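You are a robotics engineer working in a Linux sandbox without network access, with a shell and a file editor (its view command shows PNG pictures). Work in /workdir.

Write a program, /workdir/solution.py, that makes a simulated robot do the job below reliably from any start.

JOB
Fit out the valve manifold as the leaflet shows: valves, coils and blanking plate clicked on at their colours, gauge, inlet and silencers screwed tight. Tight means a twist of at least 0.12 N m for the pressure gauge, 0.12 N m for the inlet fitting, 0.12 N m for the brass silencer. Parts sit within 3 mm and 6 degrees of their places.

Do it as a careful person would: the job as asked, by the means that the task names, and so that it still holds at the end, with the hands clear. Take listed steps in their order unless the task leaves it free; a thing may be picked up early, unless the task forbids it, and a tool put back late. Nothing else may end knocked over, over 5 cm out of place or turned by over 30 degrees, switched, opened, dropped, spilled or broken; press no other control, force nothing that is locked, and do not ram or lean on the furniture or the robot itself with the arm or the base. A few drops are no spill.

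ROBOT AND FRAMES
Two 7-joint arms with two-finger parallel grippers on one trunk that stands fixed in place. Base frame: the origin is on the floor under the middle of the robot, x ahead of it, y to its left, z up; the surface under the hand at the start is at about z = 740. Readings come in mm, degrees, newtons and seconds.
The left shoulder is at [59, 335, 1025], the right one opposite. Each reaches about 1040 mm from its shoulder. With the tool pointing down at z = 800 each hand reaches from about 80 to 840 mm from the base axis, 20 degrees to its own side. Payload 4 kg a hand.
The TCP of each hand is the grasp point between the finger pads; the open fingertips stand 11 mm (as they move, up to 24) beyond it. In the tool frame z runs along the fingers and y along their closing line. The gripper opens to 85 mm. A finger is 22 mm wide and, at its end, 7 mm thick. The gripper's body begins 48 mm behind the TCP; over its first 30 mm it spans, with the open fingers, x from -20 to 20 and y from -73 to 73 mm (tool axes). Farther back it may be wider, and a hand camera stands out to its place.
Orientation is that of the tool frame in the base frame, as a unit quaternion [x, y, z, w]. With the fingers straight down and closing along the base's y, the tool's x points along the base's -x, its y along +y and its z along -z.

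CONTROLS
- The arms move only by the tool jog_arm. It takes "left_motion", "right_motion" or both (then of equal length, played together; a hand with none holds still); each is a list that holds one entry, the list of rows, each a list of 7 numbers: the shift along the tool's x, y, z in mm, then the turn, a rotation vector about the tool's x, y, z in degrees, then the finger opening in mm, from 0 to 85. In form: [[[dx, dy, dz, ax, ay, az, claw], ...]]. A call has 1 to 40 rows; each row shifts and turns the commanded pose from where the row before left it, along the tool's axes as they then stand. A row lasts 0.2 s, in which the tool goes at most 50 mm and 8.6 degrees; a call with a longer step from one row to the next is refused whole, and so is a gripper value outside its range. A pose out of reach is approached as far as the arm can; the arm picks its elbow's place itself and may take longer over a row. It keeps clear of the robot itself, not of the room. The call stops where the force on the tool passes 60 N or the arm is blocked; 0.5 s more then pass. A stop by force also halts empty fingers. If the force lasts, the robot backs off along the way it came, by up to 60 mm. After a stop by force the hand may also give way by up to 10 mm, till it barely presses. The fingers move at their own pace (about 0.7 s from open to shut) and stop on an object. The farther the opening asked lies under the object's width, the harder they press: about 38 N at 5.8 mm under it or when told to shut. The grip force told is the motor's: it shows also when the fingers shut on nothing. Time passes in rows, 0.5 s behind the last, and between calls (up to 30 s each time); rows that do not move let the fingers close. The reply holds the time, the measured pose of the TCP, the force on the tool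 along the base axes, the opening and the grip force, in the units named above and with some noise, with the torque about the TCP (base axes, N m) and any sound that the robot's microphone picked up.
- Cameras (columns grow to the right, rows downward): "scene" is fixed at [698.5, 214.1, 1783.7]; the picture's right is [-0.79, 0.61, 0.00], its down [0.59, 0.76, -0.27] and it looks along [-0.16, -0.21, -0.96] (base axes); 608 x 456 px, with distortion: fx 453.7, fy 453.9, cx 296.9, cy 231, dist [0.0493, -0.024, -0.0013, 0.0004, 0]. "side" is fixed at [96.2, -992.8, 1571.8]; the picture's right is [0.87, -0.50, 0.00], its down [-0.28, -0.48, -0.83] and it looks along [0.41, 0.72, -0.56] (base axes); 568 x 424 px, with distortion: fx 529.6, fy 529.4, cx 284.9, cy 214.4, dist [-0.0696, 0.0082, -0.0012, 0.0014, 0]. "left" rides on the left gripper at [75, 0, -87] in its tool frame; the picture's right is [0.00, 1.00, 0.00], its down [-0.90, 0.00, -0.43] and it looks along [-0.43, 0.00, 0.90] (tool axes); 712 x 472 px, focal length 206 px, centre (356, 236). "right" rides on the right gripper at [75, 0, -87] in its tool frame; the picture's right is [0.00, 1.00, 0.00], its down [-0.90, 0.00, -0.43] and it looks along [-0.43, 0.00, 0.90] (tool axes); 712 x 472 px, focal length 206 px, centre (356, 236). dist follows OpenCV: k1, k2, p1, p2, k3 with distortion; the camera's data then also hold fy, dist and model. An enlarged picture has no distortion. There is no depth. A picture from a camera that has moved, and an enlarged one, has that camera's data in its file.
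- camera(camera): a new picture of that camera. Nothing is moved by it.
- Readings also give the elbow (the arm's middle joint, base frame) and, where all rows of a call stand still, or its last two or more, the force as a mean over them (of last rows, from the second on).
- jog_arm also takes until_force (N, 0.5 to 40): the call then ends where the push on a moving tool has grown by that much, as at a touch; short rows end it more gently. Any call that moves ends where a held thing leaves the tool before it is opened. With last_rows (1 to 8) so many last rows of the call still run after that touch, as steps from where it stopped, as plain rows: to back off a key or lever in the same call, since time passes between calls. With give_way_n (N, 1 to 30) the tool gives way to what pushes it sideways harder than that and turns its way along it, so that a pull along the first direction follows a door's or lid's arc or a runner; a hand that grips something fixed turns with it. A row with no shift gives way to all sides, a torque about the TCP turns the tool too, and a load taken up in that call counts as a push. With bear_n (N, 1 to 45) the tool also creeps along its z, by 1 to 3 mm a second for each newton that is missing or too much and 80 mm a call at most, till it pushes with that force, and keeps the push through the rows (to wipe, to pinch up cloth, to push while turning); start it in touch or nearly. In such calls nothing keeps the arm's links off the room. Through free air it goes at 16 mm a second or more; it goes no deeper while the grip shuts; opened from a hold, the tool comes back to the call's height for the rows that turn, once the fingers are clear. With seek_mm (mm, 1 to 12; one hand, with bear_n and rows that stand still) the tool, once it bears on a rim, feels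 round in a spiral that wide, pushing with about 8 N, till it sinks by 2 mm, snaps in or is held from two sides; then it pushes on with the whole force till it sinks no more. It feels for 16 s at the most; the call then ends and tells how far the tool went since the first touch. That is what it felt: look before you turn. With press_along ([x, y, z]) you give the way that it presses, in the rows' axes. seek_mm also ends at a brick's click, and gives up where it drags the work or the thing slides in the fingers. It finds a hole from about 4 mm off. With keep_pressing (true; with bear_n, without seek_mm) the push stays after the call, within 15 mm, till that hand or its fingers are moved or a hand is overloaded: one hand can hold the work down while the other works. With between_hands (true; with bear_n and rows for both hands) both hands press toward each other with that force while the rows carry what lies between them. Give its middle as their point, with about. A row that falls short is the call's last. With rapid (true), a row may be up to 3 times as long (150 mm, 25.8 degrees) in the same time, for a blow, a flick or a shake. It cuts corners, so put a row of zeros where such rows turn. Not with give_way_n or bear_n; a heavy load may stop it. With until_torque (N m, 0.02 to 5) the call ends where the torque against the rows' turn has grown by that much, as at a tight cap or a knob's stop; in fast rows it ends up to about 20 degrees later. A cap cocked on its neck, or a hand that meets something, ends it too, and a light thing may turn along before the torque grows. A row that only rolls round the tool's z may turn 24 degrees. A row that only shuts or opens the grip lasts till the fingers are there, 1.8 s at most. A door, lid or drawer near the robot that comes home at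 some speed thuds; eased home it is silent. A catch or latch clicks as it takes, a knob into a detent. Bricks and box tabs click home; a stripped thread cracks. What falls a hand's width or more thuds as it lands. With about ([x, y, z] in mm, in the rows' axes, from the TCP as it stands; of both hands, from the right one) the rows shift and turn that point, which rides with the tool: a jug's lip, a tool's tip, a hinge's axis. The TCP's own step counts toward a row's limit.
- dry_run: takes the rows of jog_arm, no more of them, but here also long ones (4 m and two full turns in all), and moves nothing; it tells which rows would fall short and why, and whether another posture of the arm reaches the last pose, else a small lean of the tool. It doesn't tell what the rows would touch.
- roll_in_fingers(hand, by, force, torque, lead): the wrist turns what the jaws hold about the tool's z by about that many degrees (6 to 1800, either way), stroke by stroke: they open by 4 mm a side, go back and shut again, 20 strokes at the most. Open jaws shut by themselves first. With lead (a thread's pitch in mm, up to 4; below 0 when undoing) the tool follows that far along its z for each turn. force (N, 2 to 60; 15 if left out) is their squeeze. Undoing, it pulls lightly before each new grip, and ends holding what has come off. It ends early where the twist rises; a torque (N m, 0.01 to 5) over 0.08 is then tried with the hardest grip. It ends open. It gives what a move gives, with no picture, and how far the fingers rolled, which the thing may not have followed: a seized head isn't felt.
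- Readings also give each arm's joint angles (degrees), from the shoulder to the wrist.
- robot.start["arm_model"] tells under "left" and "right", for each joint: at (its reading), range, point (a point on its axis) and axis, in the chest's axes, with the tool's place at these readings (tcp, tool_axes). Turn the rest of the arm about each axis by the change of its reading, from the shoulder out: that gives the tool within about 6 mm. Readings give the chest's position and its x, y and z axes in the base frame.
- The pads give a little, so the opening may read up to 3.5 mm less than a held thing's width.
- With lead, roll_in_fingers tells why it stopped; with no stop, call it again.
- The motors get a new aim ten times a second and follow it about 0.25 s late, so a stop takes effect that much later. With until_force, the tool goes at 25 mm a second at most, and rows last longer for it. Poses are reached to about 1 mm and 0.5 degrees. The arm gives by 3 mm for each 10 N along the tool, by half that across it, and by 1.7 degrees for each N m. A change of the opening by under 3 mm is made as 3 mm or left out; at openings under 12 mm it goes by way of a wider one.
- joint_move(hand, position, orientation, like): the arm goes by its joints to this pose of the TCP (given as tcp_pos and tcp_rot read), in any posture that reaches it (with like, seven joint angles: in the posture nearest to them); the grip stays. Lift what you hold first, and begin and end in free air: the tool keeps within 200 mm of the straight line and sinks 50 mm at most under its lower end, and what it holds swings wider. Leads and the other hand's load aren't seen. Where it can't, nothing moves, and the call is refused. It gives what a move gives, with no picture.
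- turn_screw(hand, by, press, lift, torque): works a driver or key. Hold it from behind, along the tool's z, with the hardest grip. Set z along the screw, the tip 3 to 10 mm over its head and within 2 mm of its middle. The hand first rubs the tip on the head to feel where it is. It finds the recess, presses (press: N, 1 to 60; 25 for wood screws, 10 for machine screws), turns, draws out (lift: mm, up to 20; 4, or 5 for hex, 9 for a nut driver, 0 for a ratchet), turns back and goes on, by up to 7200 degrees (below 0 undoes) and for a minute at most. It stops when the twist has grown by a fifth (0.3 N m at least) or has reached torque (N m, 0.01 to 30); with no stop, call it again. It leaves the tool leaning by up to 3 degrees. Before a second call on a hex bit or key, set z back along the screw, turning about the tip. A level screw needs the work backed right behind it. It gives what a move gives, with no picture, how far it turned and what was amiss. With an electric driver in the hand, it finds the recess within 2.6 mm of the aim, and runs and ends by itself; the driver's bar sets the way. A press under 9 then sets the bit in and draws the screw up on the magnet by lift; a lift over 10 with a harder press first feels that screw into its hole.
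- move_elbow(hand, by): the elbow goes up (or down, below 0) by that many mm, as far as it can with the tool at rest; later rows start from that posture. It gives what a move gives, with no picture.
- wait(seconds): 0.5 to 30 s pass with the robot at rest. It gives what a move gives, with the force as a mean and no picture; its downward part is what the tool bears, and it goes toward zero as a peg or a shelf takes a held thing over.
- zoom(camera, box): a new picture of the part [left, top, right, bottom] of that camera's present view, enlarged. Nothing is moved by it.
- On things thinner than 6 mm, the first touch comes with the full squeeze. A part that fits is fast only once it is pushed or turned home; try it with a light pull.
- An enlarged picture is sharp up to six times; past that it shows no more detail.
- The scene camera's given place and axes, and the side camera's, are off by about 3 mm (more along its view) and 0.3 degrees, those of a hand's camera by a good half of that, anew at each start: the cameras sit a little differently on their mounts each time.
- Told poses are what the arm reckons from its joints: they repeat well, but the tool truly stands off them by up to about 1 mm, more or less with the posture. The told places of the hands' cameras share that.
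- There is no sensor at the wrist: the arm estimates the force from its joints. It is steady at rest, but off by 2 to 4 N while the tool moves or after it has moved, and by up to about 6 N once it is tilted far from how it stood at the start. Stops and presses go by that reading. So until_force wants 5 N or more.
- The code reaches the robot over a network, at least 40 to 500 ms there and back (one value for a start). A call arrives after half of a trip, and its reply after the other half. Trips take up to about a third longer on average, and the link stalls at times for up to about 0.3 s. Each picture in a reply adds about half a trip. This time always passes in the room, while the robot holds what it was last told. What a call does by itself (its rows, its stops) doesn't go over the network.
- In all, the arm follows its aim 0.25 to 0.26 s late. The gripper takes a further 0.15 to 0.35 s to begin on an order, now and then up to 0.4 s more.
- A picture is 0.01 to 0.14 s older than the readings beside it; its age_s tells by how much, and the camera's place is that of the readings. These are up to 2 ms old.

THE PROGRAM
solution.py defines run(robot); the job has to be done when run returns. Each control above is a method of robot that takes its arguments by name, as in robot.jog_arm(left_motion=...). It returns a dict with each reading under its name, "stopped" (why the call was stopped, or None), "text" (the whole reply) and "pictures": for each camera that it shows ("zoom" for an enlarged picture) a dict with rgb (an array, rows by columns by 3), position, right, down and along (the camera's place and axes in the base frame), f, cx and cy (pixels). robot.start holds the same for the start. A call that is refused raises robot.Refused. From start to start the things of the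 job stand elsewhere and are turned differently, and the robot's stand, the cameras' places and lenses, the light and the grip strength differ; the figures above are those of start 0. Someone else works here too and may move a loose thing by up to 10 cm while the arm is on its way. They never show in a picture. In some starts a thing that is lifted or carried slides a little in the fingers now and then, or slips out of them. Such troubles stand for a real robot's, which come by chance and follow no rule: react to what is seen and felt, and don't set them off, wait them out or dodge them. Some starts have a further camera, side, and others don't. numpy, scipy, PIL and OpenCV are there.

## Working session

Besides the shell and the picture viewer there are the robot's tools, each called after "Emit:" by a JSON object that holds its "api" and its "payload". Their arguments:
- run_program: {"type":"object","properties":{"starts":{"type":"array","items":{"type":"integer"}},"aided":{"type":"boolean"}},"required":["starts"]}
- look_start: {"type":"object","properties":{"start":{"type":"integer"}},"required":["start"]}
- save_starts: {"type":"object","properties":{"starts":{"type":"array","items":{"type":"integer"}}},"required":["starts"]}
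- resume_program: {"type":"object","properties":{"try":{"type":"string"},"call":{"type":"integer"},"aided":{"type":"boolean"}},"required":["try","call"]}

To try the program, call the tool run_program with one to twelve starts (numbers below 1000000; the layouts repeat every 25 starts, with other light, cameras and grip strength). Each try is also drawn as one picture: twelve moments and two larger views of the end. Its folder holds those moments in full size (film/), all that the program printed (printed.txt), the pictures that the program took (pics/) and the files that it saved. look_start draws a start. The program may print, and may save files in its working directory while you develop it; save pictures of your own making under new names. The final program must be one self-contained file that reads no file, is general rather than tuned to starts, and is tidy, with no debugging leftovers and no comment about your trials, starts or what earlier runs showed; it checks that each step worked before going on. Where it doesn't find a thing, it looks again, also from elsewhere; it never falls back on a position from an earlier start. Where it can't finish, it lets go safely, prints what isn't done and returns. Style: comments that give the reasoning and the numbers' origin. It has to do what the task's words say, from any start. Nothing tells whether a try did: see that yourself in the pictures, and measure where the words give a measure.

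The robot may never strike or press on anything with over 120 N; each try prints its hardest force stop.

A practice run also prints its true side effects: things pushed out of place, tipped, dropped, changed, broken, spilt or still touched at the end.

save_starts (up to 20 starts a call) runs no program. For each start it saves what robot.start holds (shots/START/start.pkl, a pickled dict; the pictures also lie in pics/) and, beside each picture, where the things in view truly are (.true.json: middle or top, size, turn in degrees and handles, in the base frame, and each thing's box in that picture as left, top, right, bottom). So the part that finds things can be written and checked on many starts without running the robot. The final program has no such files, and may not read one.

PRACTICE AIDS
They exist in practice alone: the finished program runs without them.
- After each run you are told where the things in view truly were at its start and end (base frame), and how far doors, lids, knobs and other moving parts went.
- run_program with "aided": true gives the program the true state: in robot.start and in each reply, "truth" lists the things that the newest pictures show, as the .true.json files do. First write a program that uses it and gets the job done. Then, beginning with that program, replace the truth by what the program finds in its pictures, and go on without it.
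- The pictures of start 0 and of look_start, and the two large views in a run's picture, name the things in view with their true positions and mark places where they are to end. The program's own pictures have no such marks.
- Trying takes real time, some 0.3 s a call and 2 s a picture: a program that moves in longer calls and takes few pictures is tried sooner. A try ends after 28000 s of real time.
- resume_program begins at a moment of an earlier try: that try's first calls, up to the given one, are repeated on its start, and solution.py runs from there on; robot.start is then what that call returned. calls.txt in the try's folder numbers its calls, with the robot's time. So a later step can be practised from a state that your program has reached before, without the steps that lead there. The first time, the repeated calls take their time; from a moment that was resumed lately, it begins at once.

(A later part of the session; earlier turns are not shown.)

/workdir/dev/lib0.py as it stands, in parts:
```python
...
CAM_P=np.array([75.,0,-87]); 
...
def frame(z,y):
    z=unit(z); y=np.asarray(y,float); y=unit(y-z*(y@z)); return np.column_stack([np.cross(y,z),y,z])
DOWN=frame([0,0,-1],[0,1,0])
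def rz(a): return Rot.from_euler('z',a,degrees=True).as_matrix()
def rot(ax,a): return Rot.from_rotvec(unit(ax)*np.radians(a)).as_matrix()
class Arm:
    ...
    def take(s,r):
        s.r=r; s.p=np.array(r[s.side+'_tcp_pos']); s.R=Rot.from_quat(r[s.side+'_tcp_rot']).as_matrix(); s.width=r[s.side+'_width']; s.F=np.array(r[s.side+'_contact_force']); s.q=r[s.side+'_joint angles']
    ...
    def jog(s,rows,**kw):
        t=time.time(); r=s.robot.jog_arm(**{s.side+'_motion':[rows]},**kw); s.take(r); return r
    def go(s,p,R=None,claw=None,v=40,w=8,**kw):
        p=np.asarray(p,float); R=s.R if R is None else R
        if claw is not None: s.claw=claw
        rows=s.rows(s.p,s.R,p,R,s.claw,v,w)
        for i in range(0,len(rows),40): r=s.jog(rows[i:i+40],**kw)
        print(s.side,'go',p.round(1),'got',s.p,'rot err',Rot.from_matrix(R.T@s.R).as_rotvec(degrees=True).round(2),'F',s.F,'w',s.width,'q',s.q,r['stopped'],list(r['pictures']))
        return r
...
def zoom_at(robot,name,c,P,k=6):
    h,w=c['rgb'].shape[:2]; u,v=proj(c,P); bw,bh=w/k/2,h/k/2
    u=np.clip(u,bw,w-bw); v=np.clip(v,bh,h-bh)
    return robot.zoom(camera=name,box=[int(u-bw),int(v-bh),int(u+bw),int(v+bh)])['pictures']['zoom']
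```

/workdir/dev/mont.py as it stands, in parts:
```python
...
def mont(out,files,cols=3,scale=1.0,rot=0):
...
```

View /workdir/v/a.png

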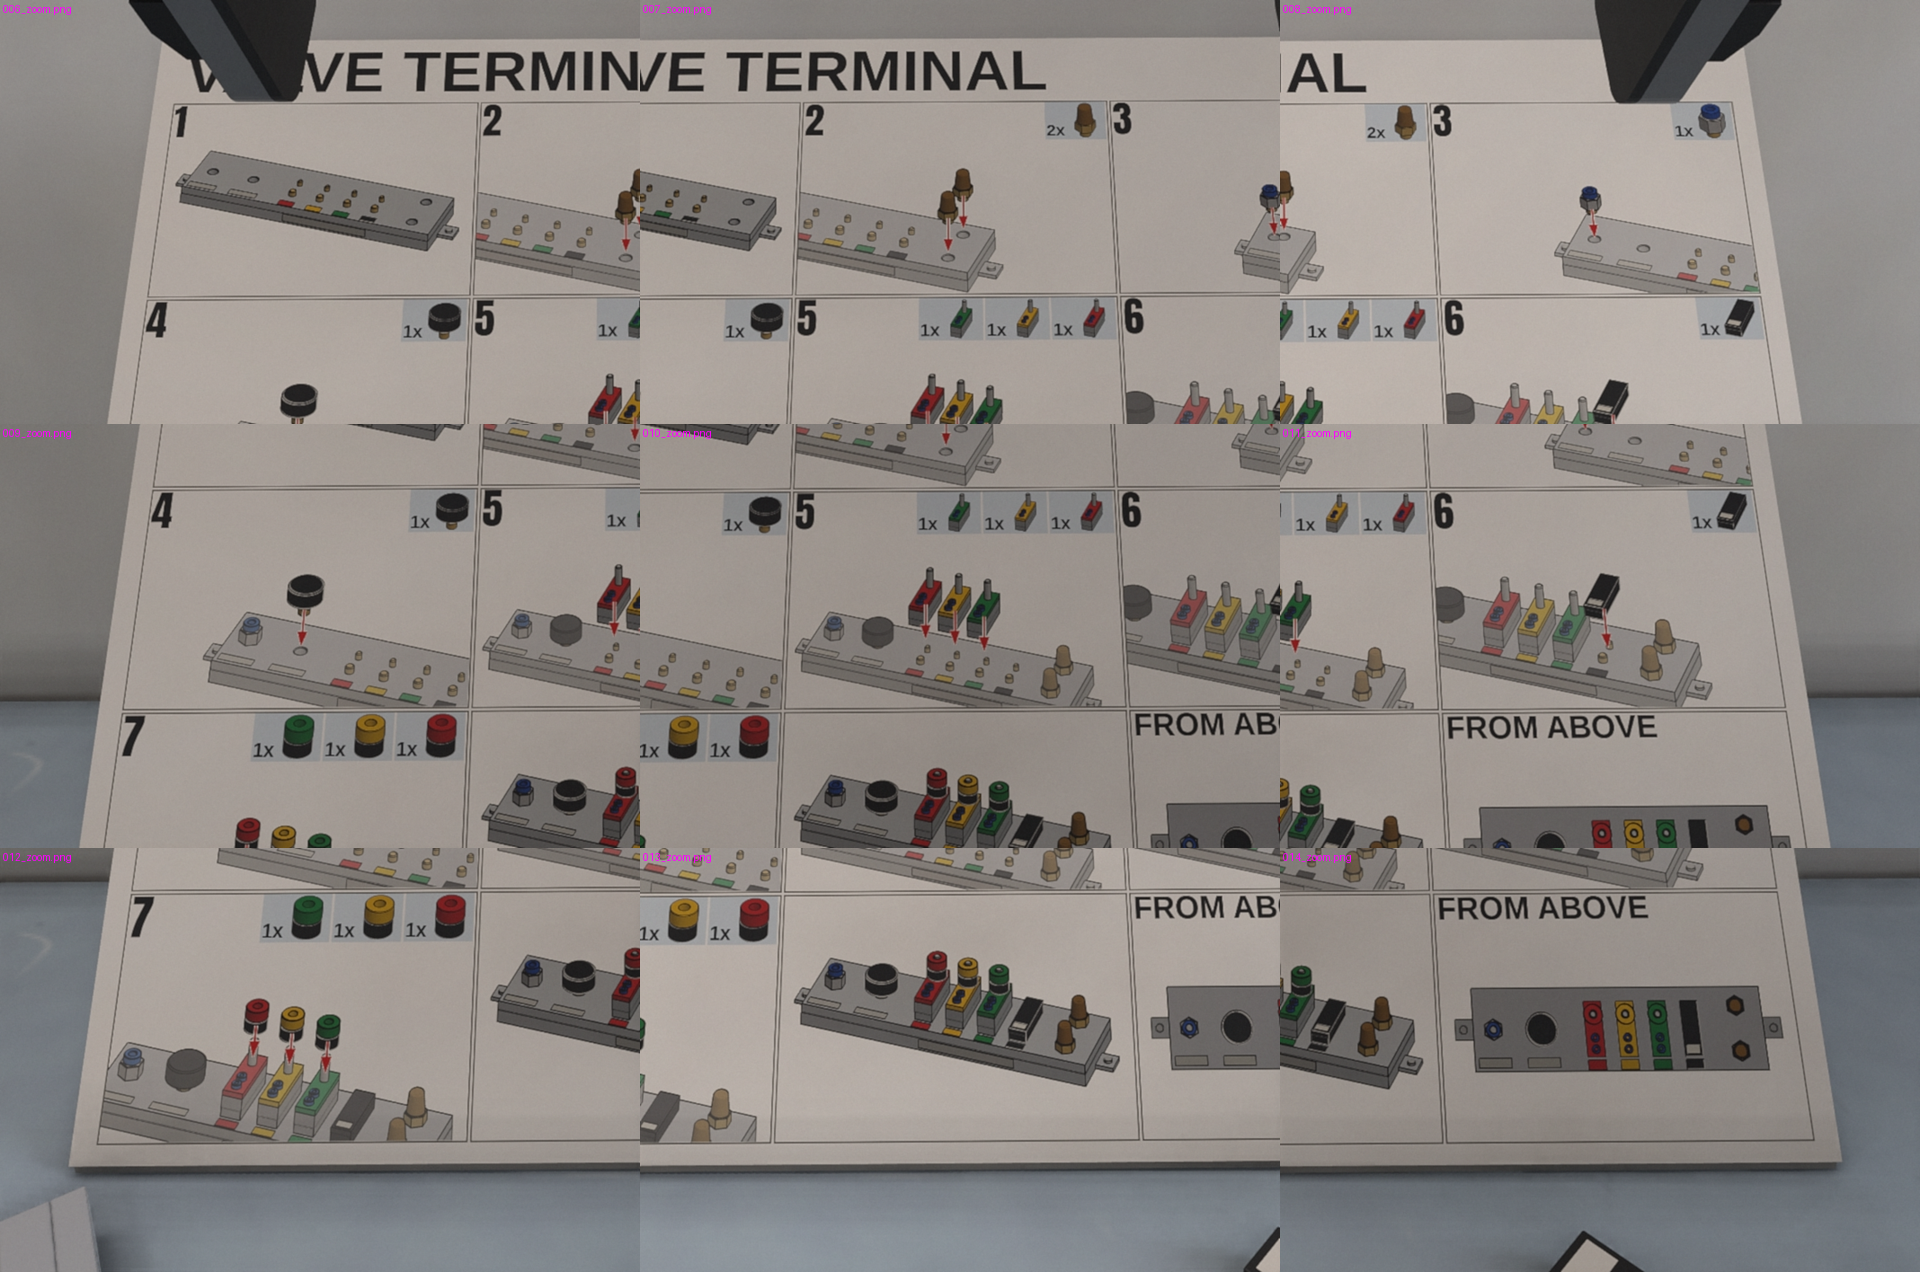

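View /workdir/v/b.png

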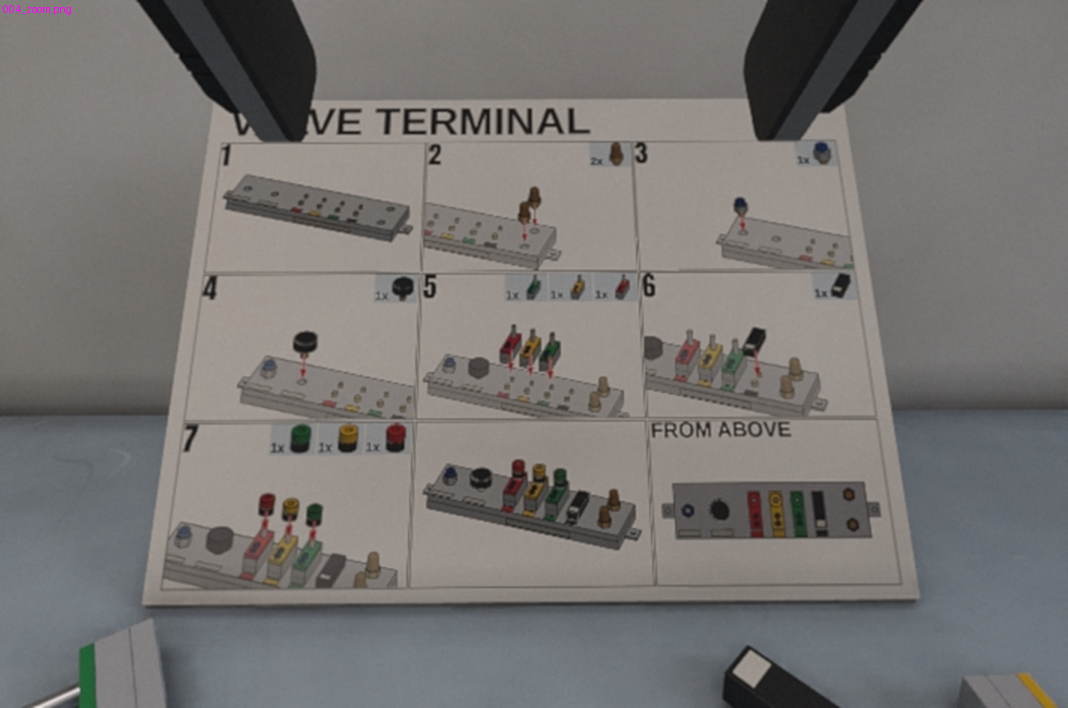

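```bash
cd /workdir; cat dev/lib0.py > solution.py; cat >> solution.py <<'E'
import pickle
def run(robot):
    A=Arm(robot,'right'); L=Arm(robot,'left')
    L.go([400,400,1050])
    log={}
    def shoot(arm,name,P,off,k,R=DOWN):
        cp=np.array(P,float)+off
        arm.go(cp-R@CAM_P,R)
        c=robot.camera(camera=arm.side)['pictures'][arm.side]
        log[name]=zoom_at(robot,arm.side,c,P,k); log[name+'_full']=c
    shoot(A,'man_all',[590,-70,765],[0,0,250],2)
    shoot(A,'man_r',[590,-170,765],[0,0,200],4)
    shoot(A,'man_m',[590,-70,765],[0,0,200],4)
    shoot(A,'man_l',[590,40,765],[0,0,200],4)
    shoot(A,'man_m_obl',[590,-100,765],[-150,0,180],5)
    shoot(A,'inlet',[432,-21,751],[0,0,180],6)
    shoot(A,'inlet_obl',[432,-21,751],[-60,-140,170],6)
    shoot(A,'rvalve',[723,-58,751],[0,0,200],6,rz(90)@DOWN)
    shoot(A,'rvalve_obl',[723,-58,751],[0,-150,180],6,rz(90)@DOWN)
    shoot(A,'plate',[773,-187,748],[-60,0,200],6)
    shoot(A,'ycoil',[519,-240,753],[0,0,200],6)
    shoot(A,'ycoil_obl',[519,-240,753],[-160,0,160],6)
    A.go([450,-300,1050])
    shoot(L,'holder',[590,220,755],[0,0,200],3.5)
    shoot(L,'holder_obl',[590,220,755],[-160,0,170],4)
    shoot(L,'sil',[564,297,750],[0,0,180],6)
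    shoot(L,'gauge',[676,354,759],[0,0,200],6)
    shoot(L,'gauge_obl',[676,354,759],[-200,0,70],6,rot([0,1,0],-55)@DOWN)
    shoot(L,'gvalve_obl',[773,123,751],[-80,170,170],6,rz(-60)@DOWN)
    pickle.dump(log,open('log.pkl','wb'))
E
```

```text
(no output)
```

Emit:
{"api": "run_program", "payload": {"starts": [0], "aided": true}}

```text
start 0: the program ran to its end; ended at 60 s after 56 calls; force stops 0; side effects: none; picture: runs/004_start0/film.png
truly, at the start (base frame, mm): inlet fitting middle [432.0, -21.0, 751.0], turned -83.0 degrees; pressure gauge middle [676.0, 354.0, 759.0], turned -153.0 degrees; brass silencer middle [564.0, 297.0, 750.0], turned -23.0 degrees; brass silencer middle [605.0, 150.0, 750.0], turned -73.0 degrees; red valve middle [723.0, -58.0, 751.0], turned 90.0 degrees; yellow valve middle [750.0, -290.0, 751.0], turned -101.0 degrees; green valve middle [773.0, 123.0, 751.0], turned 113.0 degrees; blanking plate middle [773.0, -187.0, 748.0], turned 133.0 degrees; red coil middle [652.0, -306.0, 753.0], turned 173.0 degrees; yellow coil middle [519.0, -240.0, 753.0], turned 19.0 degrees; green coil middle [625.0, -366.0, 753.0], turned -122.0 degrees; rod end middle [547.0, 515.0, 748.0], turned -90.0 degrees; rod end middle [617.0, 515.0, 748.0], turned -90.0 degrees
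truly, at the end (base frame, mm): inlet fitting middle [432.0, -21.0, 751.0], turned -83.0 degrees; pressure gauge middle [676.0, 354.0, 759.0], turned -153.0 degrees; brass silencer middle [564.0, 297.0, 750.0], turned -23.0 degrees; brass silencer middle [605.0, 150.0, 750.0], turned -73.0 degrees; red valve middle [723.0, -58.0, 751.0], turned 90.0 degrees; yellow valve middle [750.0, -290.0, 751.0], turned -101.0 degrees; green valve middle [773.0, 123.0, 751.0], turned 113.0 degrees; blanking plate middle [773.0, -187.0, 748.0], turned 133.0 degrees; red coil middle [652.0, -306.0, 753.0], turned 173.0 degrees; yellow coil middle [519.0, -240.0, 753.0], turned 19.0 degrees; green coil middle [625.0, -366.0, 753.0], turned -122.0 degrees; rod end middle [687.0, 515.0, 748.0], turned -90.0 degrees; rod end middle [617.0, 515.0, 748.0], turned -90.0 degrees; rod end middle [547.0, 515.0, 748.0], turned -90.0 degrees; leaflet middle [936.0, -70.0, 873.0], turned -90.0 degrees; blue cap middle [707.0, 590.0, 745.0], turned -90.0 degrees
0.11] F [ 1.7 -1.8  1.2] w 85.0 q [27.4, 72.1, -36.9, 15.9, 35.1, 94.9, 142.9] None []
right go [ 515. -100.  858.] got [ 515.4 -100.5  858.2] rot err [-0.34  0.   -0.34] F [ 0.5 -0.1  0.5] w 85.0 q [1.7, 45.9, -43.6, 88.0, 34.6, 60.0, 126.1] None []
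right go [507. -21. 844.] got [506.9 -20.4 843.4] rot err [0.34 0.11 0.23] F [1.3 0.4 1.8] w 85.0 q [13.0, 50.3, -41.4, 80.8, 35.3, 62.4, 119.2] None []
right go [ 447. -161.  834.] got [ 448.8 -160.9  833.6] rot err [-0.46  0.11 -0.34] F [ 0.  -0.4  0. ] w 85.0 q [-5.9, 40.0, -43.9, 107.0, 36.4, 47.9, 123.5] None []
right go [723.  17. 864.] got [620.  -50.  852.8] rot err [ 0.    0.   33.38] F [0.8 0.1 1.6] w 85.0 q [2.8, 79.9, -94.7, 57.6, 83.8, 99.4, 175.2] None []
right go [ 723. -133.  844.] got [621.  -50.4 852.8] rot err [-0.08 -0.08 33.38] F [ 0.7 -0.2  1.7] w 85.0 q [3.2, 82.1, -99.7, 57.5, 88.4, 102.4, 175.1] None []
right go [ 788. -187.  861.] got [ 761.3 -164.7  860.3] rot err [ 0.    0.   -9.52] F [2.6 0.4 1.8] w 85.0 q [13.7, 79.7, -92.3, 1.3, 92.1, 100.4, 174.5] None []
right go [ 594. -240.  866.] got [ 594.1 -238.9  865.2] rot err [0.11 0.   0.11] F [ 0.1 -1.8  0.2] w 85.0 q [-23.2, 76.9, -95.5, 79.6, 78.0, 97.8, 122.1] None []
right go [ 434. -240.  826.] got [ 434.3 -240.3  826.1] rot err [ 0.23 -0.34  0.11] F [ 1.1 -0.8  0.5] w 85.0 q [-31.1, 77.3, -97.2, 114.6, 75.8, 91.3, 95.5] None []
right go [ 450. -300. 1050.] got [ 451.  -301.1 1050.1] rot err [-0.23  0.34  0.  ] F [ 1.4 -0.3  0.7] w 85.0 q [-43.4, 50.4, -104.2, 90.7, 49.5, 100.5, 123.6] None []
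left go [665. 220. 868.] got [664.9 220.9 867. ] rot err [-0.11  0.23  0.  ] F [ 0.2 -0.9 -0.1] w 85.0 q [-8.3, 58.3, -46.8, 60.3, 39.7, 76.0, 147.6] None []
left go [505. 220. 838.] got [504.5 219.7 838.1] rot err [ 0.   -0.11  0.  ] F [ 0.9 -0.4  0.7] w 85.0 q [-15.8, 44.5, -48.2, 100.0, 40.2, 54.2, 131.1] None []
left go [639. 297. 843.] got [639.8 297.4 842.8] rot err [0.23 0.23 0.11] F [ 0.5 -0.3  0.8] w 85.0 q [-18.5, 56.2, -46.8, 71.5, 40.3, 68.8, 150.8] None []
left go [751. 354. 872.] got [750.1 354.  872.8] rot err [-0.23 -0.23  0.11] F [ 0.9 -0.3 -0.5] w 85.0 q [-11.1, 68.2, -44.3, 30.8, 40.6, 88.6, 170.2] None []
left go [590.3 354.  840.5] got [590.6 352.7 840.6] rot err [-0.06 -0.03 -0.36] F [ 2.8 -2.  -1.8] w 85.0 q [-40.7, 59.1, -52.0, 137.4, 159.8, 63.6, 48.7] None []
left go [730.5 228.  834. ] got [730.6 228.2 832.9] rot err [0.02 0.26 0.26] F [ 0.4  0.1 -0.1] w 85.0 q [18.6, 64.4, 33.1, 42.0, 150.2, -79.5, 63.4] None []
```

```bash
cd /workdir; cat runs/004_start0/printed.txt | head -5; ls runs/004_start0; python3 - <<'E'
import pickle,sys
from PIL import Image
sys.path.insert(0,'dev'); from mont import mont
import glob
log=pickle.load(open(glob.glob('runs/004_start0/**/log.pkl',recursive=True)[0],'rb'))
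fs=[]
for k,v in log.items():
    if k.endswith('_full'): continue
    Image.fromarray(v['rgb']).save(f'v/m_{k}.png'); fs.append(f'v/m_{k}.png')
mont('v/a.png',fs[:6],2,1); mont('v/b.png',fs[6:12],2,1); mont('v/c.png',fs[12:],2,1)
E
```

```text
left go [ 400.  400. 1050.] got [ 399.5  400.  1049.7] rot err [ 0.11 -0.11 -0.  ] F [ 0.5 -0.5 -0.1] w 85.0 q [-66.1, 15.5, -68.0, 98.2, 14.7, 76.2, 175.5] None []
right go [665. -70. 928.] got [664.8 -70.3 928. ] rot err [0.11 0.11 0.11] F [ 0.9 -1.1  0.8] w 85.0 q [12.1, 60.0, -41.2, 38.7, 34.8, 89.2, 143.5] None []
right go [ 665. -170.  878.] got [ 664.8 -169.4  877.7] rot err [-0.23 -0.11  0.  ] F [ 0.  -0.7  2.8] w 85.0 q [-1.2, 57.3, -41.7, 56.6, 35.0, 76.7, 146.5] None []
right go [665. -70. 878.] got [665.4 -70.7 877.4] rot err [0.23 0.   0.11] F [-0.1 -1.3  0.1] w 85.0 q [11.0, 61.8, -39.8, 44.7, 34.9, 82.1, 141.8] None []
right go [665.  40. 878.] got [664.5  39.9 878.5] rot err [ 0.11 -0.11  0.11] F [ 1.7 -1.8  1.2] w 85.0 q [27.4, 72.1, -36.9, 15.9, 35.1, 94.9, 142.9] None []
calls.txt
film
film.png
log.pkl
pics
printed.txt
solution.py
```

View /workdir/v/a.png

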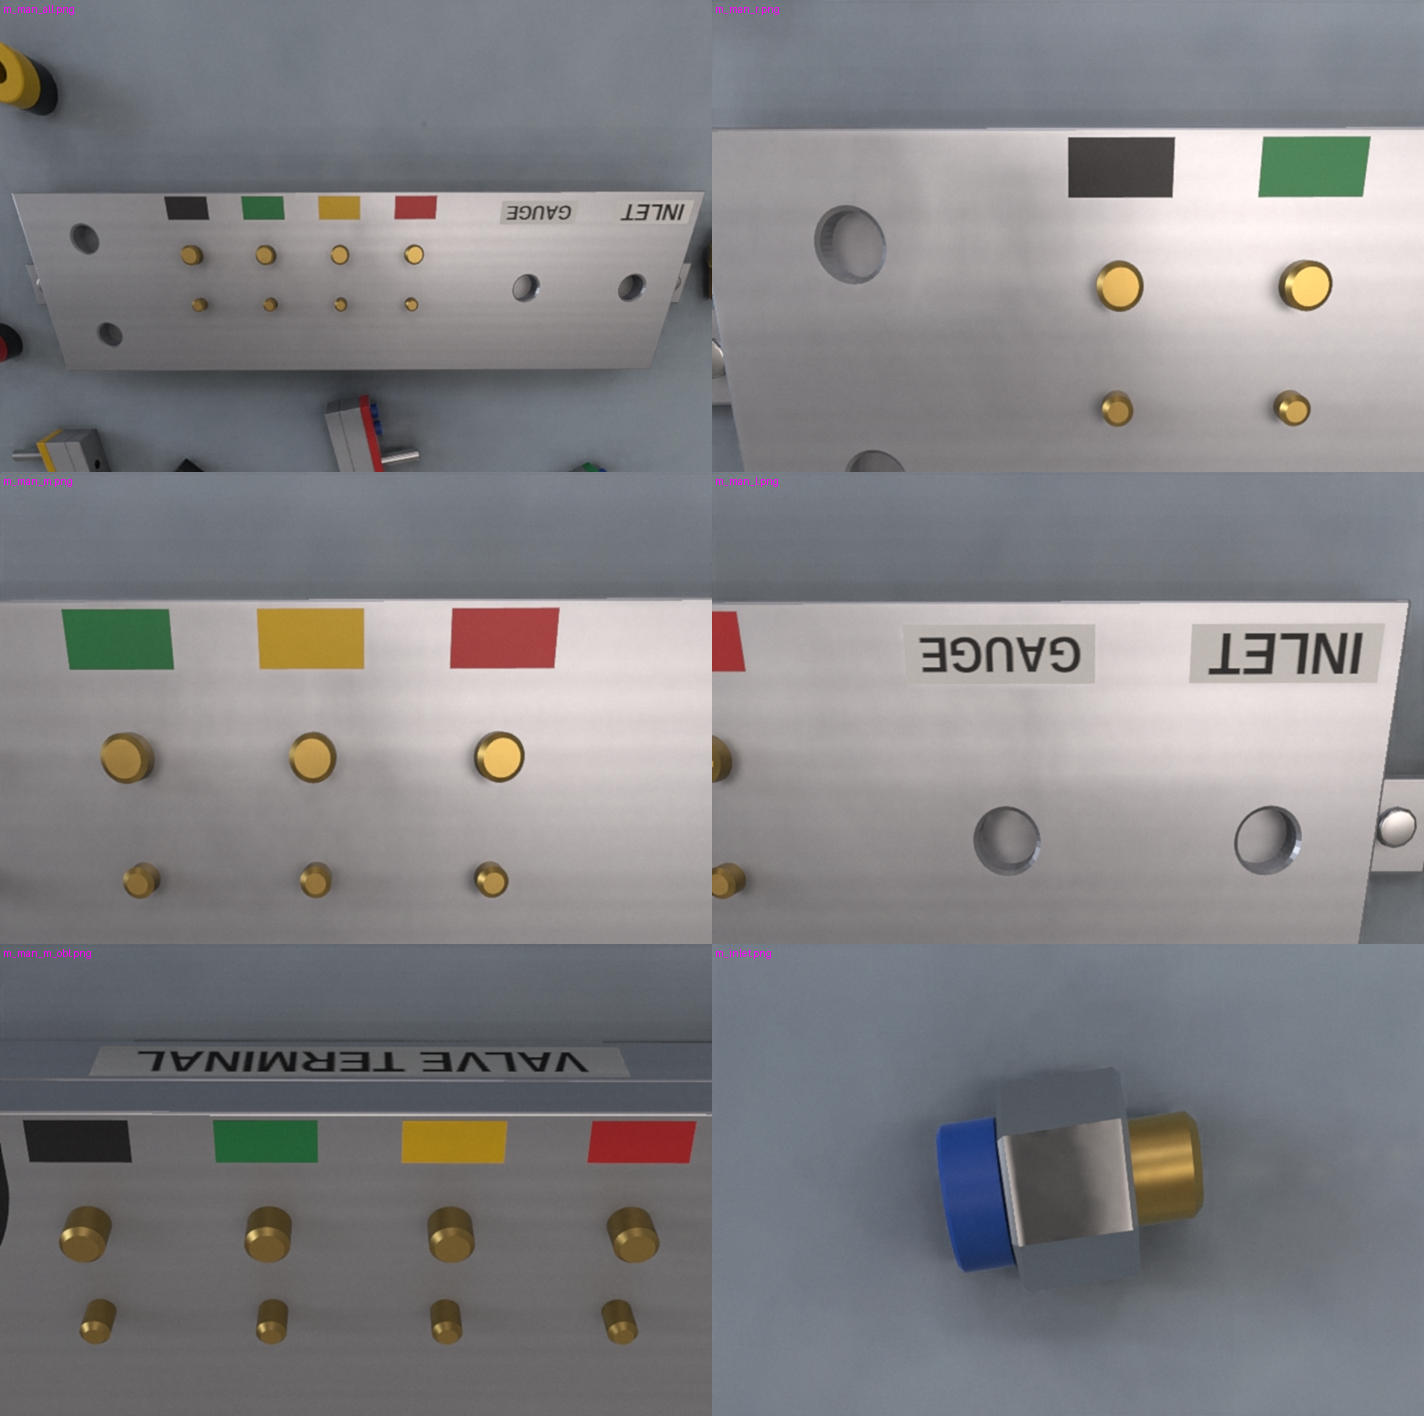

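View /workdir/v/b.png

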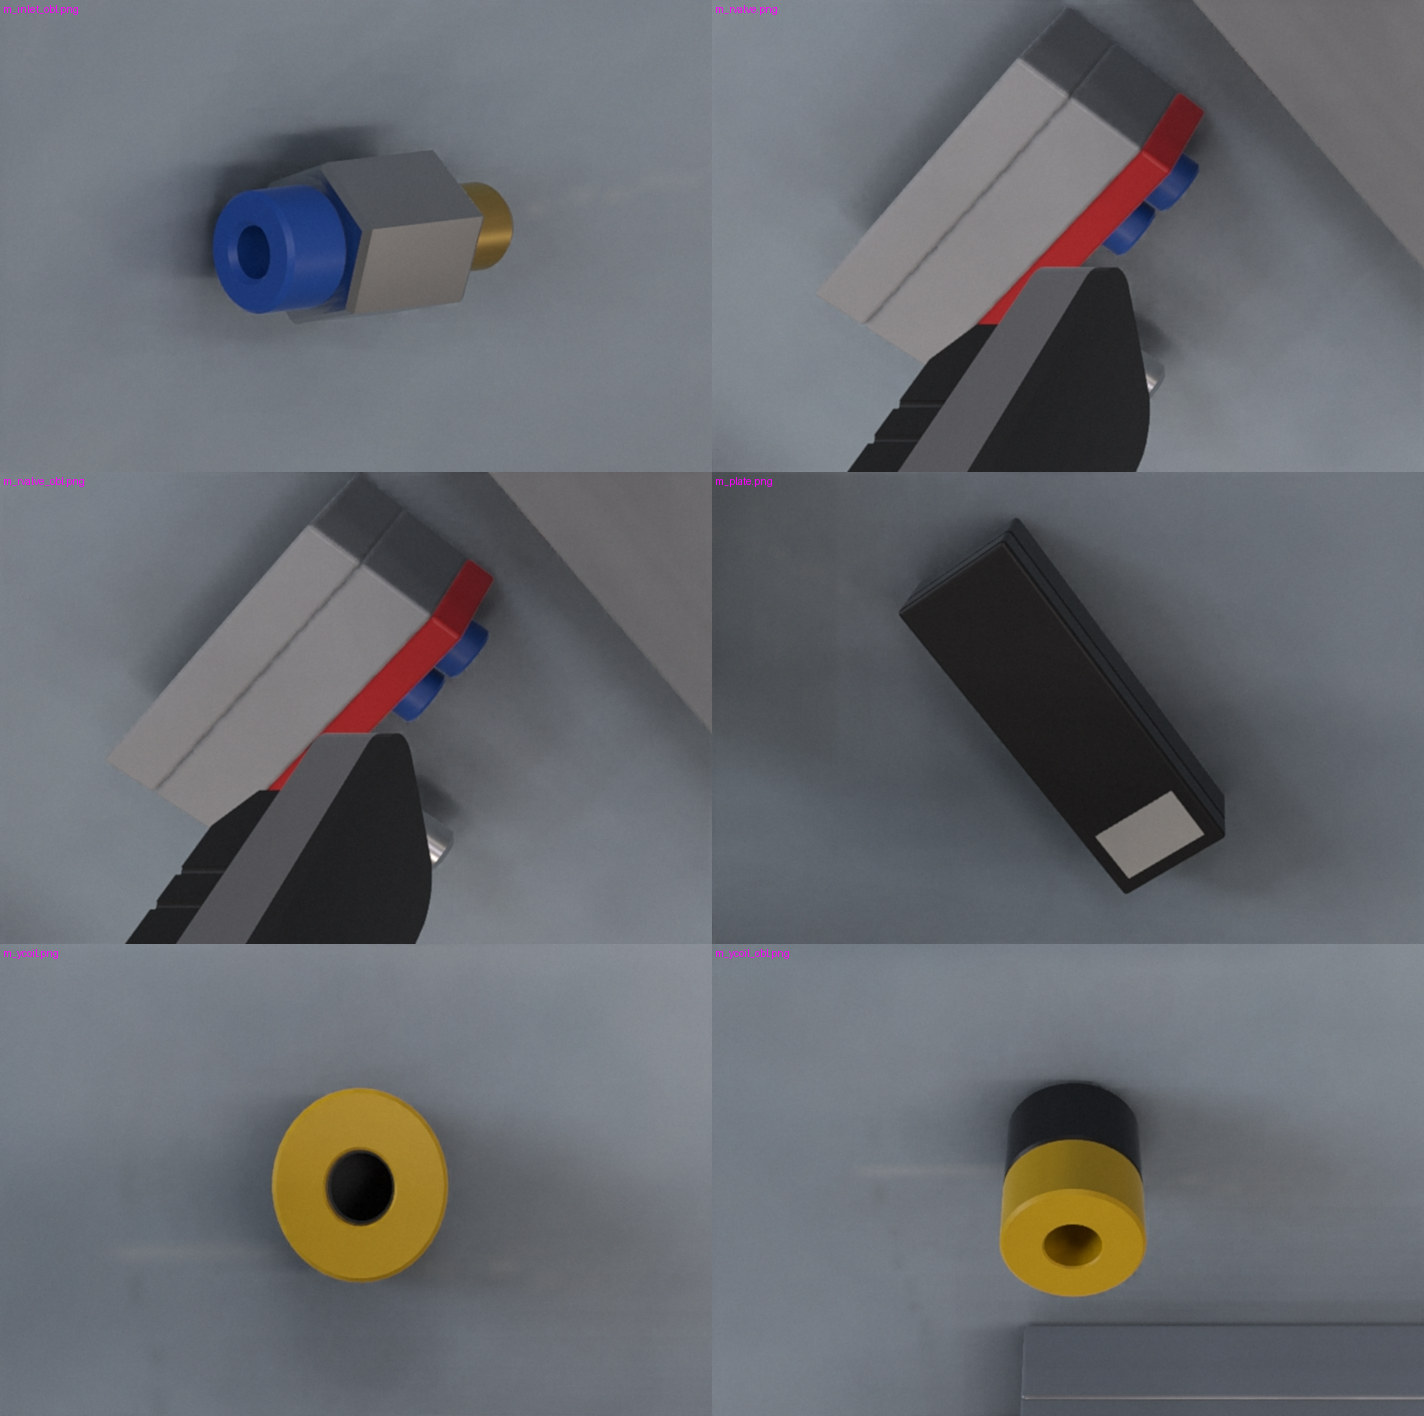

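View /workdir/v/c.png

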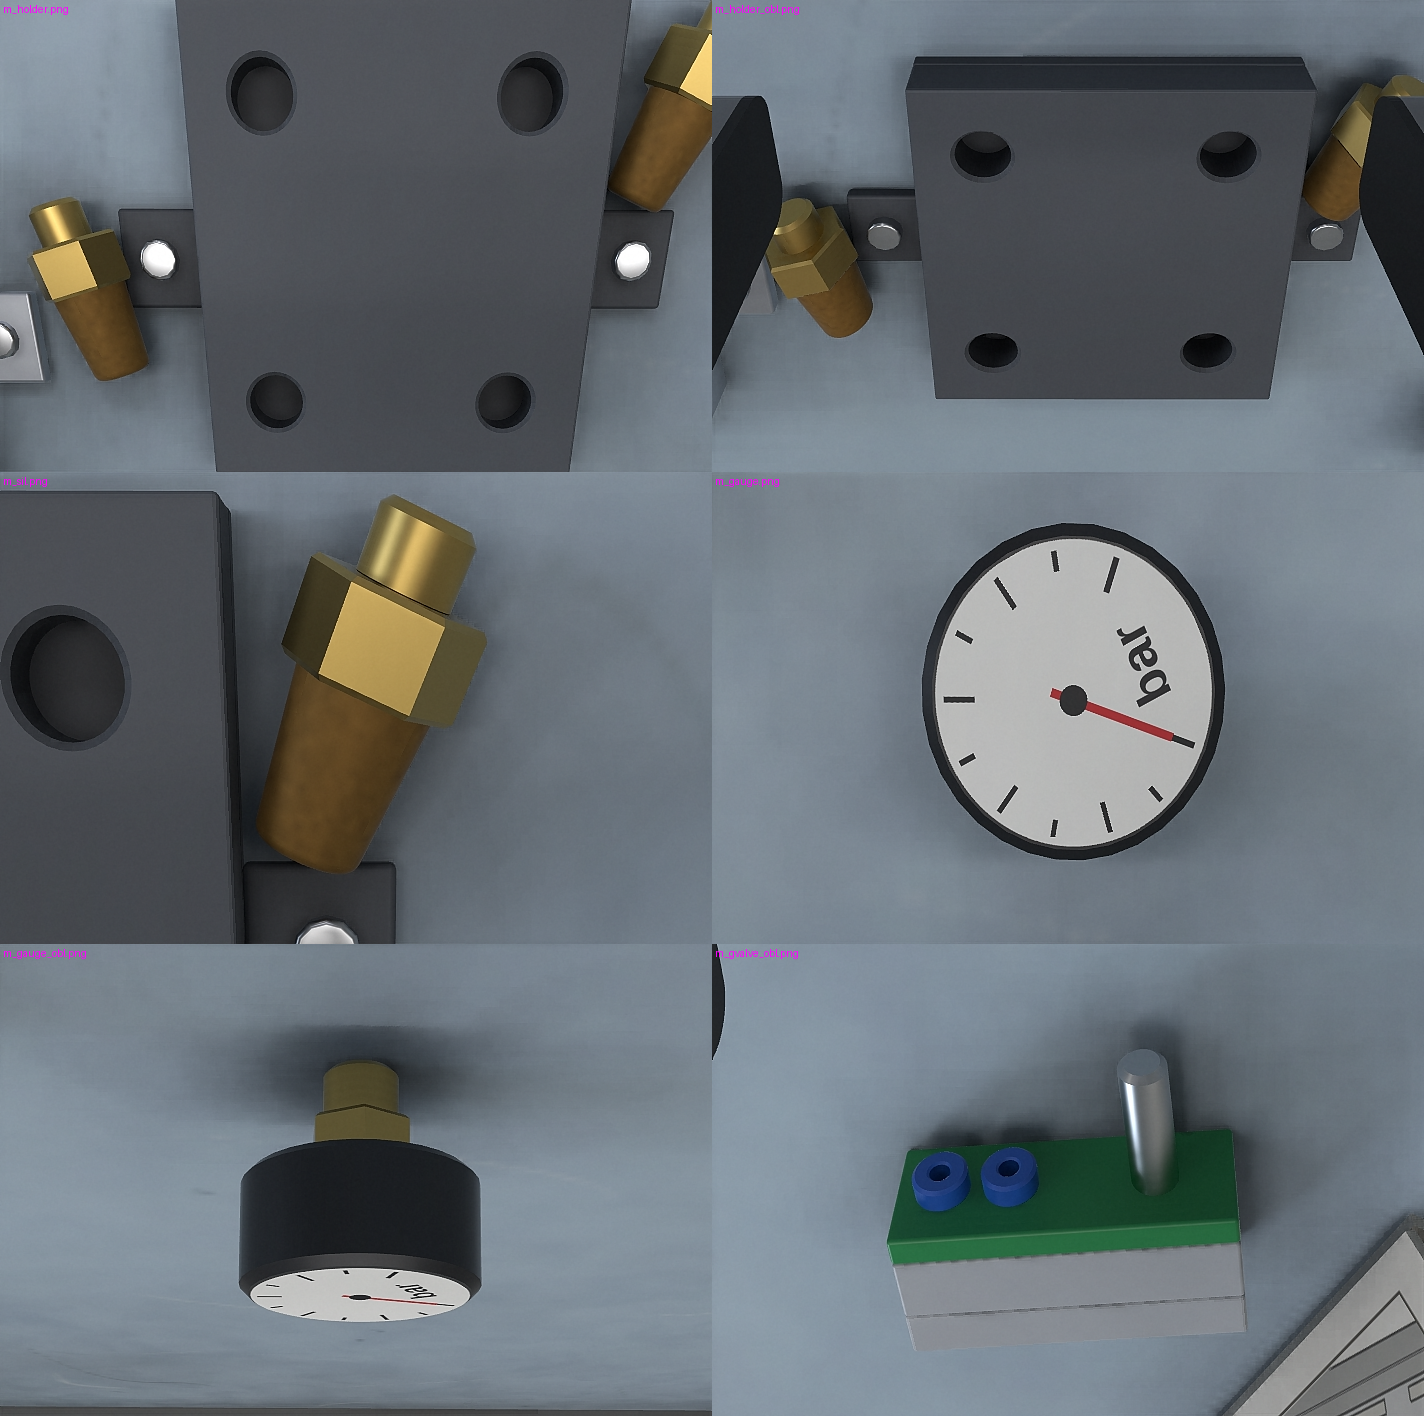

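```bash
cd /workdir; cat > dev/meas.py <<'E'
import numpy as np, cv2, pickle
def proj(c,P):
    d=np.asarray(P,float)-c['position']; z=d@c['along']
    return np.stack([c['cx']+c['f']*(d@c['right'])/z,c['cy']+c['f']*(d@c['down'])/z],-1)
def ray(c,u,v):
    d=c['along']+c['right']*(u-c['cx'])/c['f']+c['down']*(v-c['cy'])/c['f']; return d/np.linalg.norm(d)
def onz(c,u,v,z):
    d=ray(c,u,v); return c['position']+d*(z-c['position'][2])/d[2]
def tri(obs):
    A=np.zeros((3,3)); b=np.zeros(3)
    for c,u,v in obs:
        d=ray(c,u,v); M=np.eye(3)-np.outer(d,d); A+=M; b+=M@c['position']
    return np.linalg.solve(A,b)
def ortho(c,O,ex,ey,w,h,res,grid=10):
    O,ex,ey=map(lambda v:np.array(v,float),(O,ex,ey))
    u,v=np.meshgrid(np.arange(int(w*res))/res-w/2,np.arange(int(h*res))/res-h/2)
    uv=proj(c,O+u[...,None]*ex+v[...,None]*ey).astype(np.float32)
    im=cv2.remap(c['rgb'],uv[...,0],uv[...,1],cv2.INTER_CUBIC).copy()
    if grid:
        o=im.copy()
        for k in range(-50,51):
            x=int(round((k*grid+w/2)*res)); y=int(round((k*grid+h/2)*res))
            cv2.line(o,(x,0),(x,9999),(255,0,255),1); cv2.line(o,(0,y),(9999,y),(255,0,255),1)
            cv2.putText(im,str(k*grid),(x+1,10),0,0.35,(255,255,0),1); cv2.putText(im,str(k*grid),(0,y-1),0,0.35,(255,255,0),1)
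        im=cv2.addWeighted(im,0.75,o,0.25,0)
    return im
def save(n,im): cv2.imwrite(n,im[...,::-1])
E
python3 - <<'E'
import sys; sys.path.insert(0,'/workdir/dev')
from meas import *
L=pickle.load(open('/workdir/runs/004_start0/log.pkl','rb'))
np.set_printoptions(precision=2,suppress=True)
# patch corners, yellow
print(tri([(L['man_m'],257,608-472),(L['man_m_obl'],403,1121-944)]),tri([(L['man_m'],364,668-472),(L['man_m_obl'],505,1162-944)]))
print('pin top big',tri([(L['man_m'],312,758-472),(L['man_m_obl'],452,1246-944)]),'small',tri([(L['man_m'],315,882-472),(L['man_m_obl'],446,1333-944)]))
print('holder corner',tri([(L['holder'],262,93),(L['holder_obl'],982-712,155)]),tri([(L['holder'],505,402),(L['holder_obl'],1207-712,351)]))
print('gauge',tri([(L['gauge'],1073-712,700-472),(L['gauge_obl'],360,1297-944)]))
print('coil',tri([(L['ycoil'],360,1186-944),(L['ycoil_obl'],1072-712,1245-944)]))
E
```

```text
[571.2  -90.53 768.65] [582.08 -68.46 768.47]
pin top big [599.26 -79.6  775.31] small [625.18 -79.72 775.13]
holder corner [560.   197.99 757.59] [630.47 259.8  757.09]
gauge [674.54 354.24 779.29]
coil [ 519.19 -239.68  766.22]
```

```bash
cd /workdir; python3 - <<'E'
import sys; sys.path.insert(0,'/workdir/dev')
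from meas import *
L=pickle.load(open('/workdir/runs/004_start0/log.pkl','rb'))
a=ortho(L['man_all'],[610,-60,768],[0,-1,0],[-1,0,0],400,120,4)
b=np.hstack([ortho(L['holder'],[595,229,757],[0,-1,0],[-1,0,0],160,120,4),ortho(L['sil'],[564,297,750],[0,-1,0],[-1,0,0],60,60,8,5),ortho(L['inlet'],[432,-21,751],[0,-1,0],[-1,0,0],60,60,8,5)])
save('v/a.png',np.vstack([a,b]))
for k,pts in (('man_r',[(851-712,244),(1120-712,285),(1117-712,410)]),('man_l',[(1007-712,840-472),(1268-712,840-472),(1409-712,602-472)])):
    for p in pts: print(k,onz(L[k],*p,768))
for p in [(13,193),(704,191),(66,368),(651,368),(85,239),(110,334),(526,287),(632,287)]: print(onz(L['man_all'],*p,768))
for p in [(192,255),(266,255),(340,255),(414,255),(199,305),(270,305),(340,305),(412,305)]: print(onz(L['man_all'],*p,775))
E
```

```text
man_r [ 591.29498657 -217.46286699  768.        ]
man_r [ 599.52905794 -159.1980203   768.        ]
man_r [ 626.61423862 -159.30207396  768.        ]
man_l [617.19523557  25.24156947 768.        ]
man_l [617.25885843  85.38438287 768.        ]
man_l [570.00700826 109.72643763 768.        ]
[ 569.79628397 -248.66498294  768.        ]
[569.27498026 109.66771005 768.        ]
[ 663.6500887  -249.81704048  768.        ]
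[664.10185001 111.0145192  768.        ]
[ 591.49342687 -217.5015613   768.        ]
[ 642.78508316 -217.27349085  768.        ]
[616.48411915  25.61401159 768.        ]
[616.55364855  85.78292452 768.        ]
[ 599.24092403 -158.37642389  775.        ]
[ 599.28525679 -118.85025184  775.        ]
[599.32959688 -79.31754934 775.        ]
[599.37394429 -39.77831477 775.        ]
[ 625.09569386 -158.9491966   775.        ]
[ 625.14252545 -119.11416535  775.        ]
[625.18870507 -79.83369744 775.        ]
[625.23621202 -39.42420244 775.        ]
```

View /workdir/v/a.png

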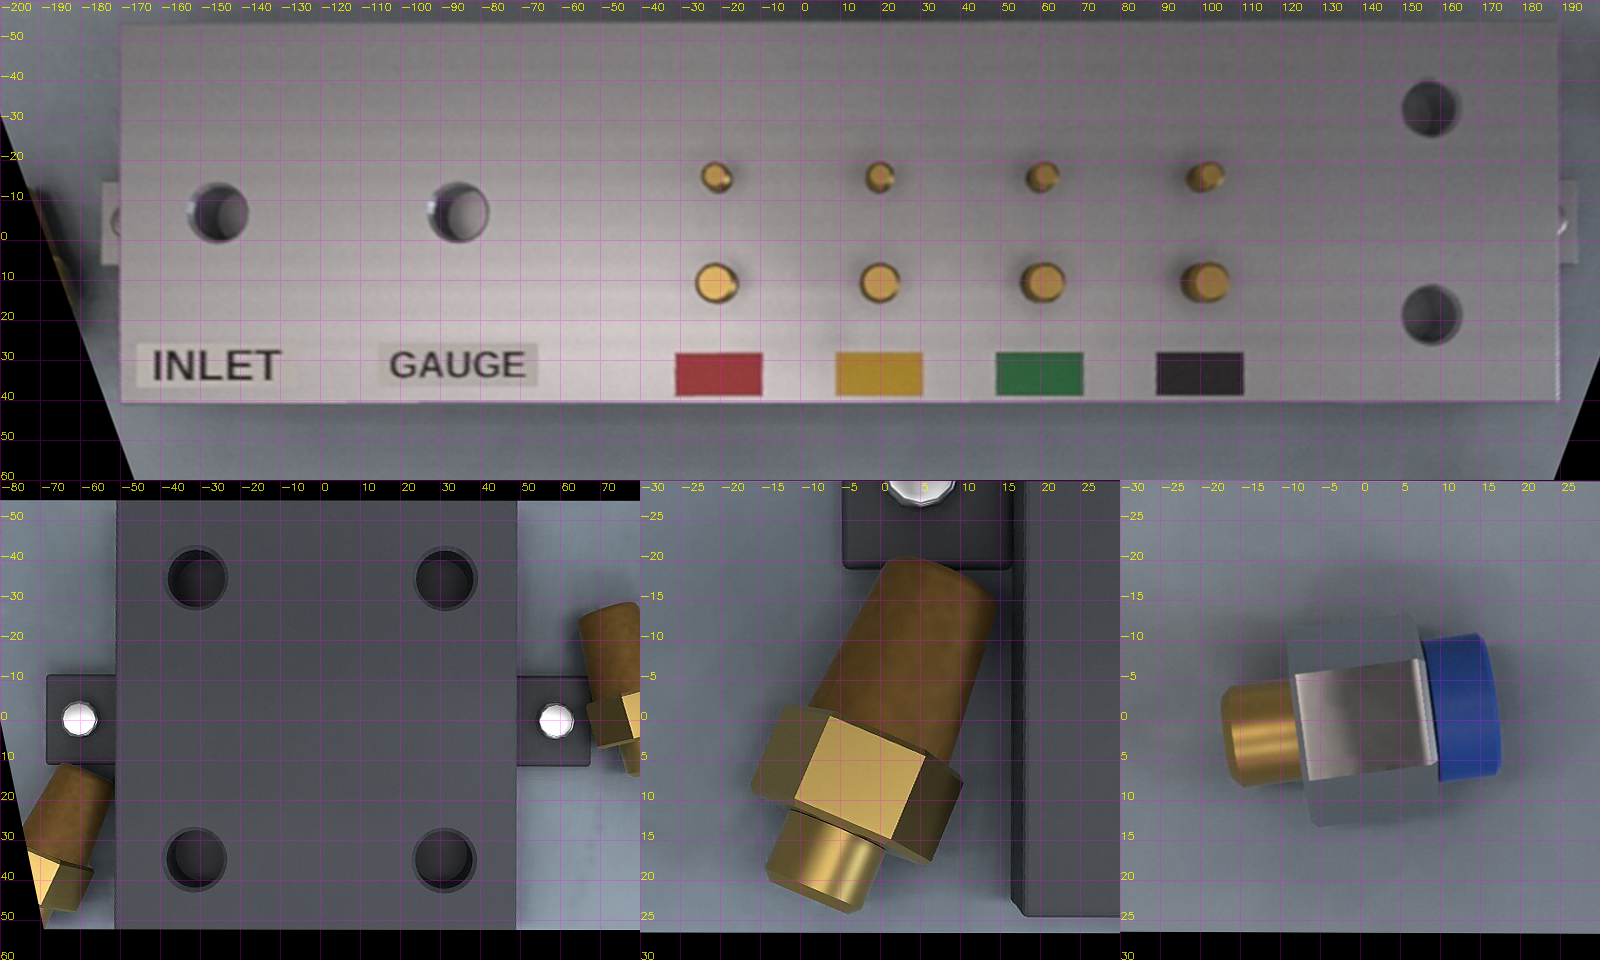

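```bash
cd /workdir; cat dev/lib0.py > solution.py; cat >> solution.py <<'E'
import pickle
def run(robot):
    A=Arm(robot,'right'); L=Arm(robot,'left')
    log={}
    A.go([480,-100,950],DOWN)
    # left camera looks along -y at the right gripper
    Rl=frame([0,-np.cos(np.radians(25.5)),-np.sin(np.radians(25.5))],[1,0,0])
    if (Rl@np.array([-0.43,0,0.9]))[2]<-0.3: Rl=frame([0,-np.cos(np.radians(25.5)),-np.sin(np.radians(25.5))],[-1,0,0])
    Rl=frame([0,-np.cos(np.radians(15)),-np.sin(np.radians(15))],[-1,0,0]) 
    if Rl[2,0]<0: Rl=Rl@rz(180)
    p=np.array([480,300,1010])-Rl@CAM_P
    r=robot.joint_move(hand='left',position=p.tolist(),orientation=Rot.from_matrix(Rl).as_quat().tolist()); print(r['text']); L.take(r)
    def shoot(name,k,dz):
        c=robot.camera(camera='left'); 
        log[name]=dict(zoom_at(robot,'left',c['pictures']['left'],A.p+[0,0,dz],k),p=A.p,R=A.R,w=A.width)
    shoot('side',2.5,110)
    shoot('side2',5,35)
    A.go([480,-100,950],rz(-90)@DOWN)
    shoot('front',2.5,110)
    for w in (85,64,40,22,0):
        A.go(A.p,claw=w); shoot('front%d'%w,5,30)
    pickle.dump(log,open('log.pkl','wb'))
    # command semantics
    A.go([480,-100,950],rz(-90)@DOWN,claw=50)
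    for i in range(4):
        A.jog([[0,0,0,0,0,0,50]]); print('still',A.p,A.r['t'],A.width)
    for i in range(4):
        A.jog([[0.3,0,0,0,0,0,50]]); print('0.3',A.p,A.r['t'])
    for i in range(3):
        A.jog([[40,0,0,0,0,0,50]]*2); print('+80',A.p,A.r['t'])
        A.take(robot.wait(seconds=1)); print(' wait',A.p)
        A.jog([[-40,0,0,0,0,0,50]]*2); print('-80',A.p,A.r['t'])
        A.jog([[0,0,0,0,0,0,50]]*2); print(' still',A.p,A.r['t'])
    print(A.r['text'])
    print(robot.dry_run(right_motion=[[[0,0,0,0,0,-100,50],[0,400,0,0,0,0,50]]]))
E
```

```text
(no output)
```

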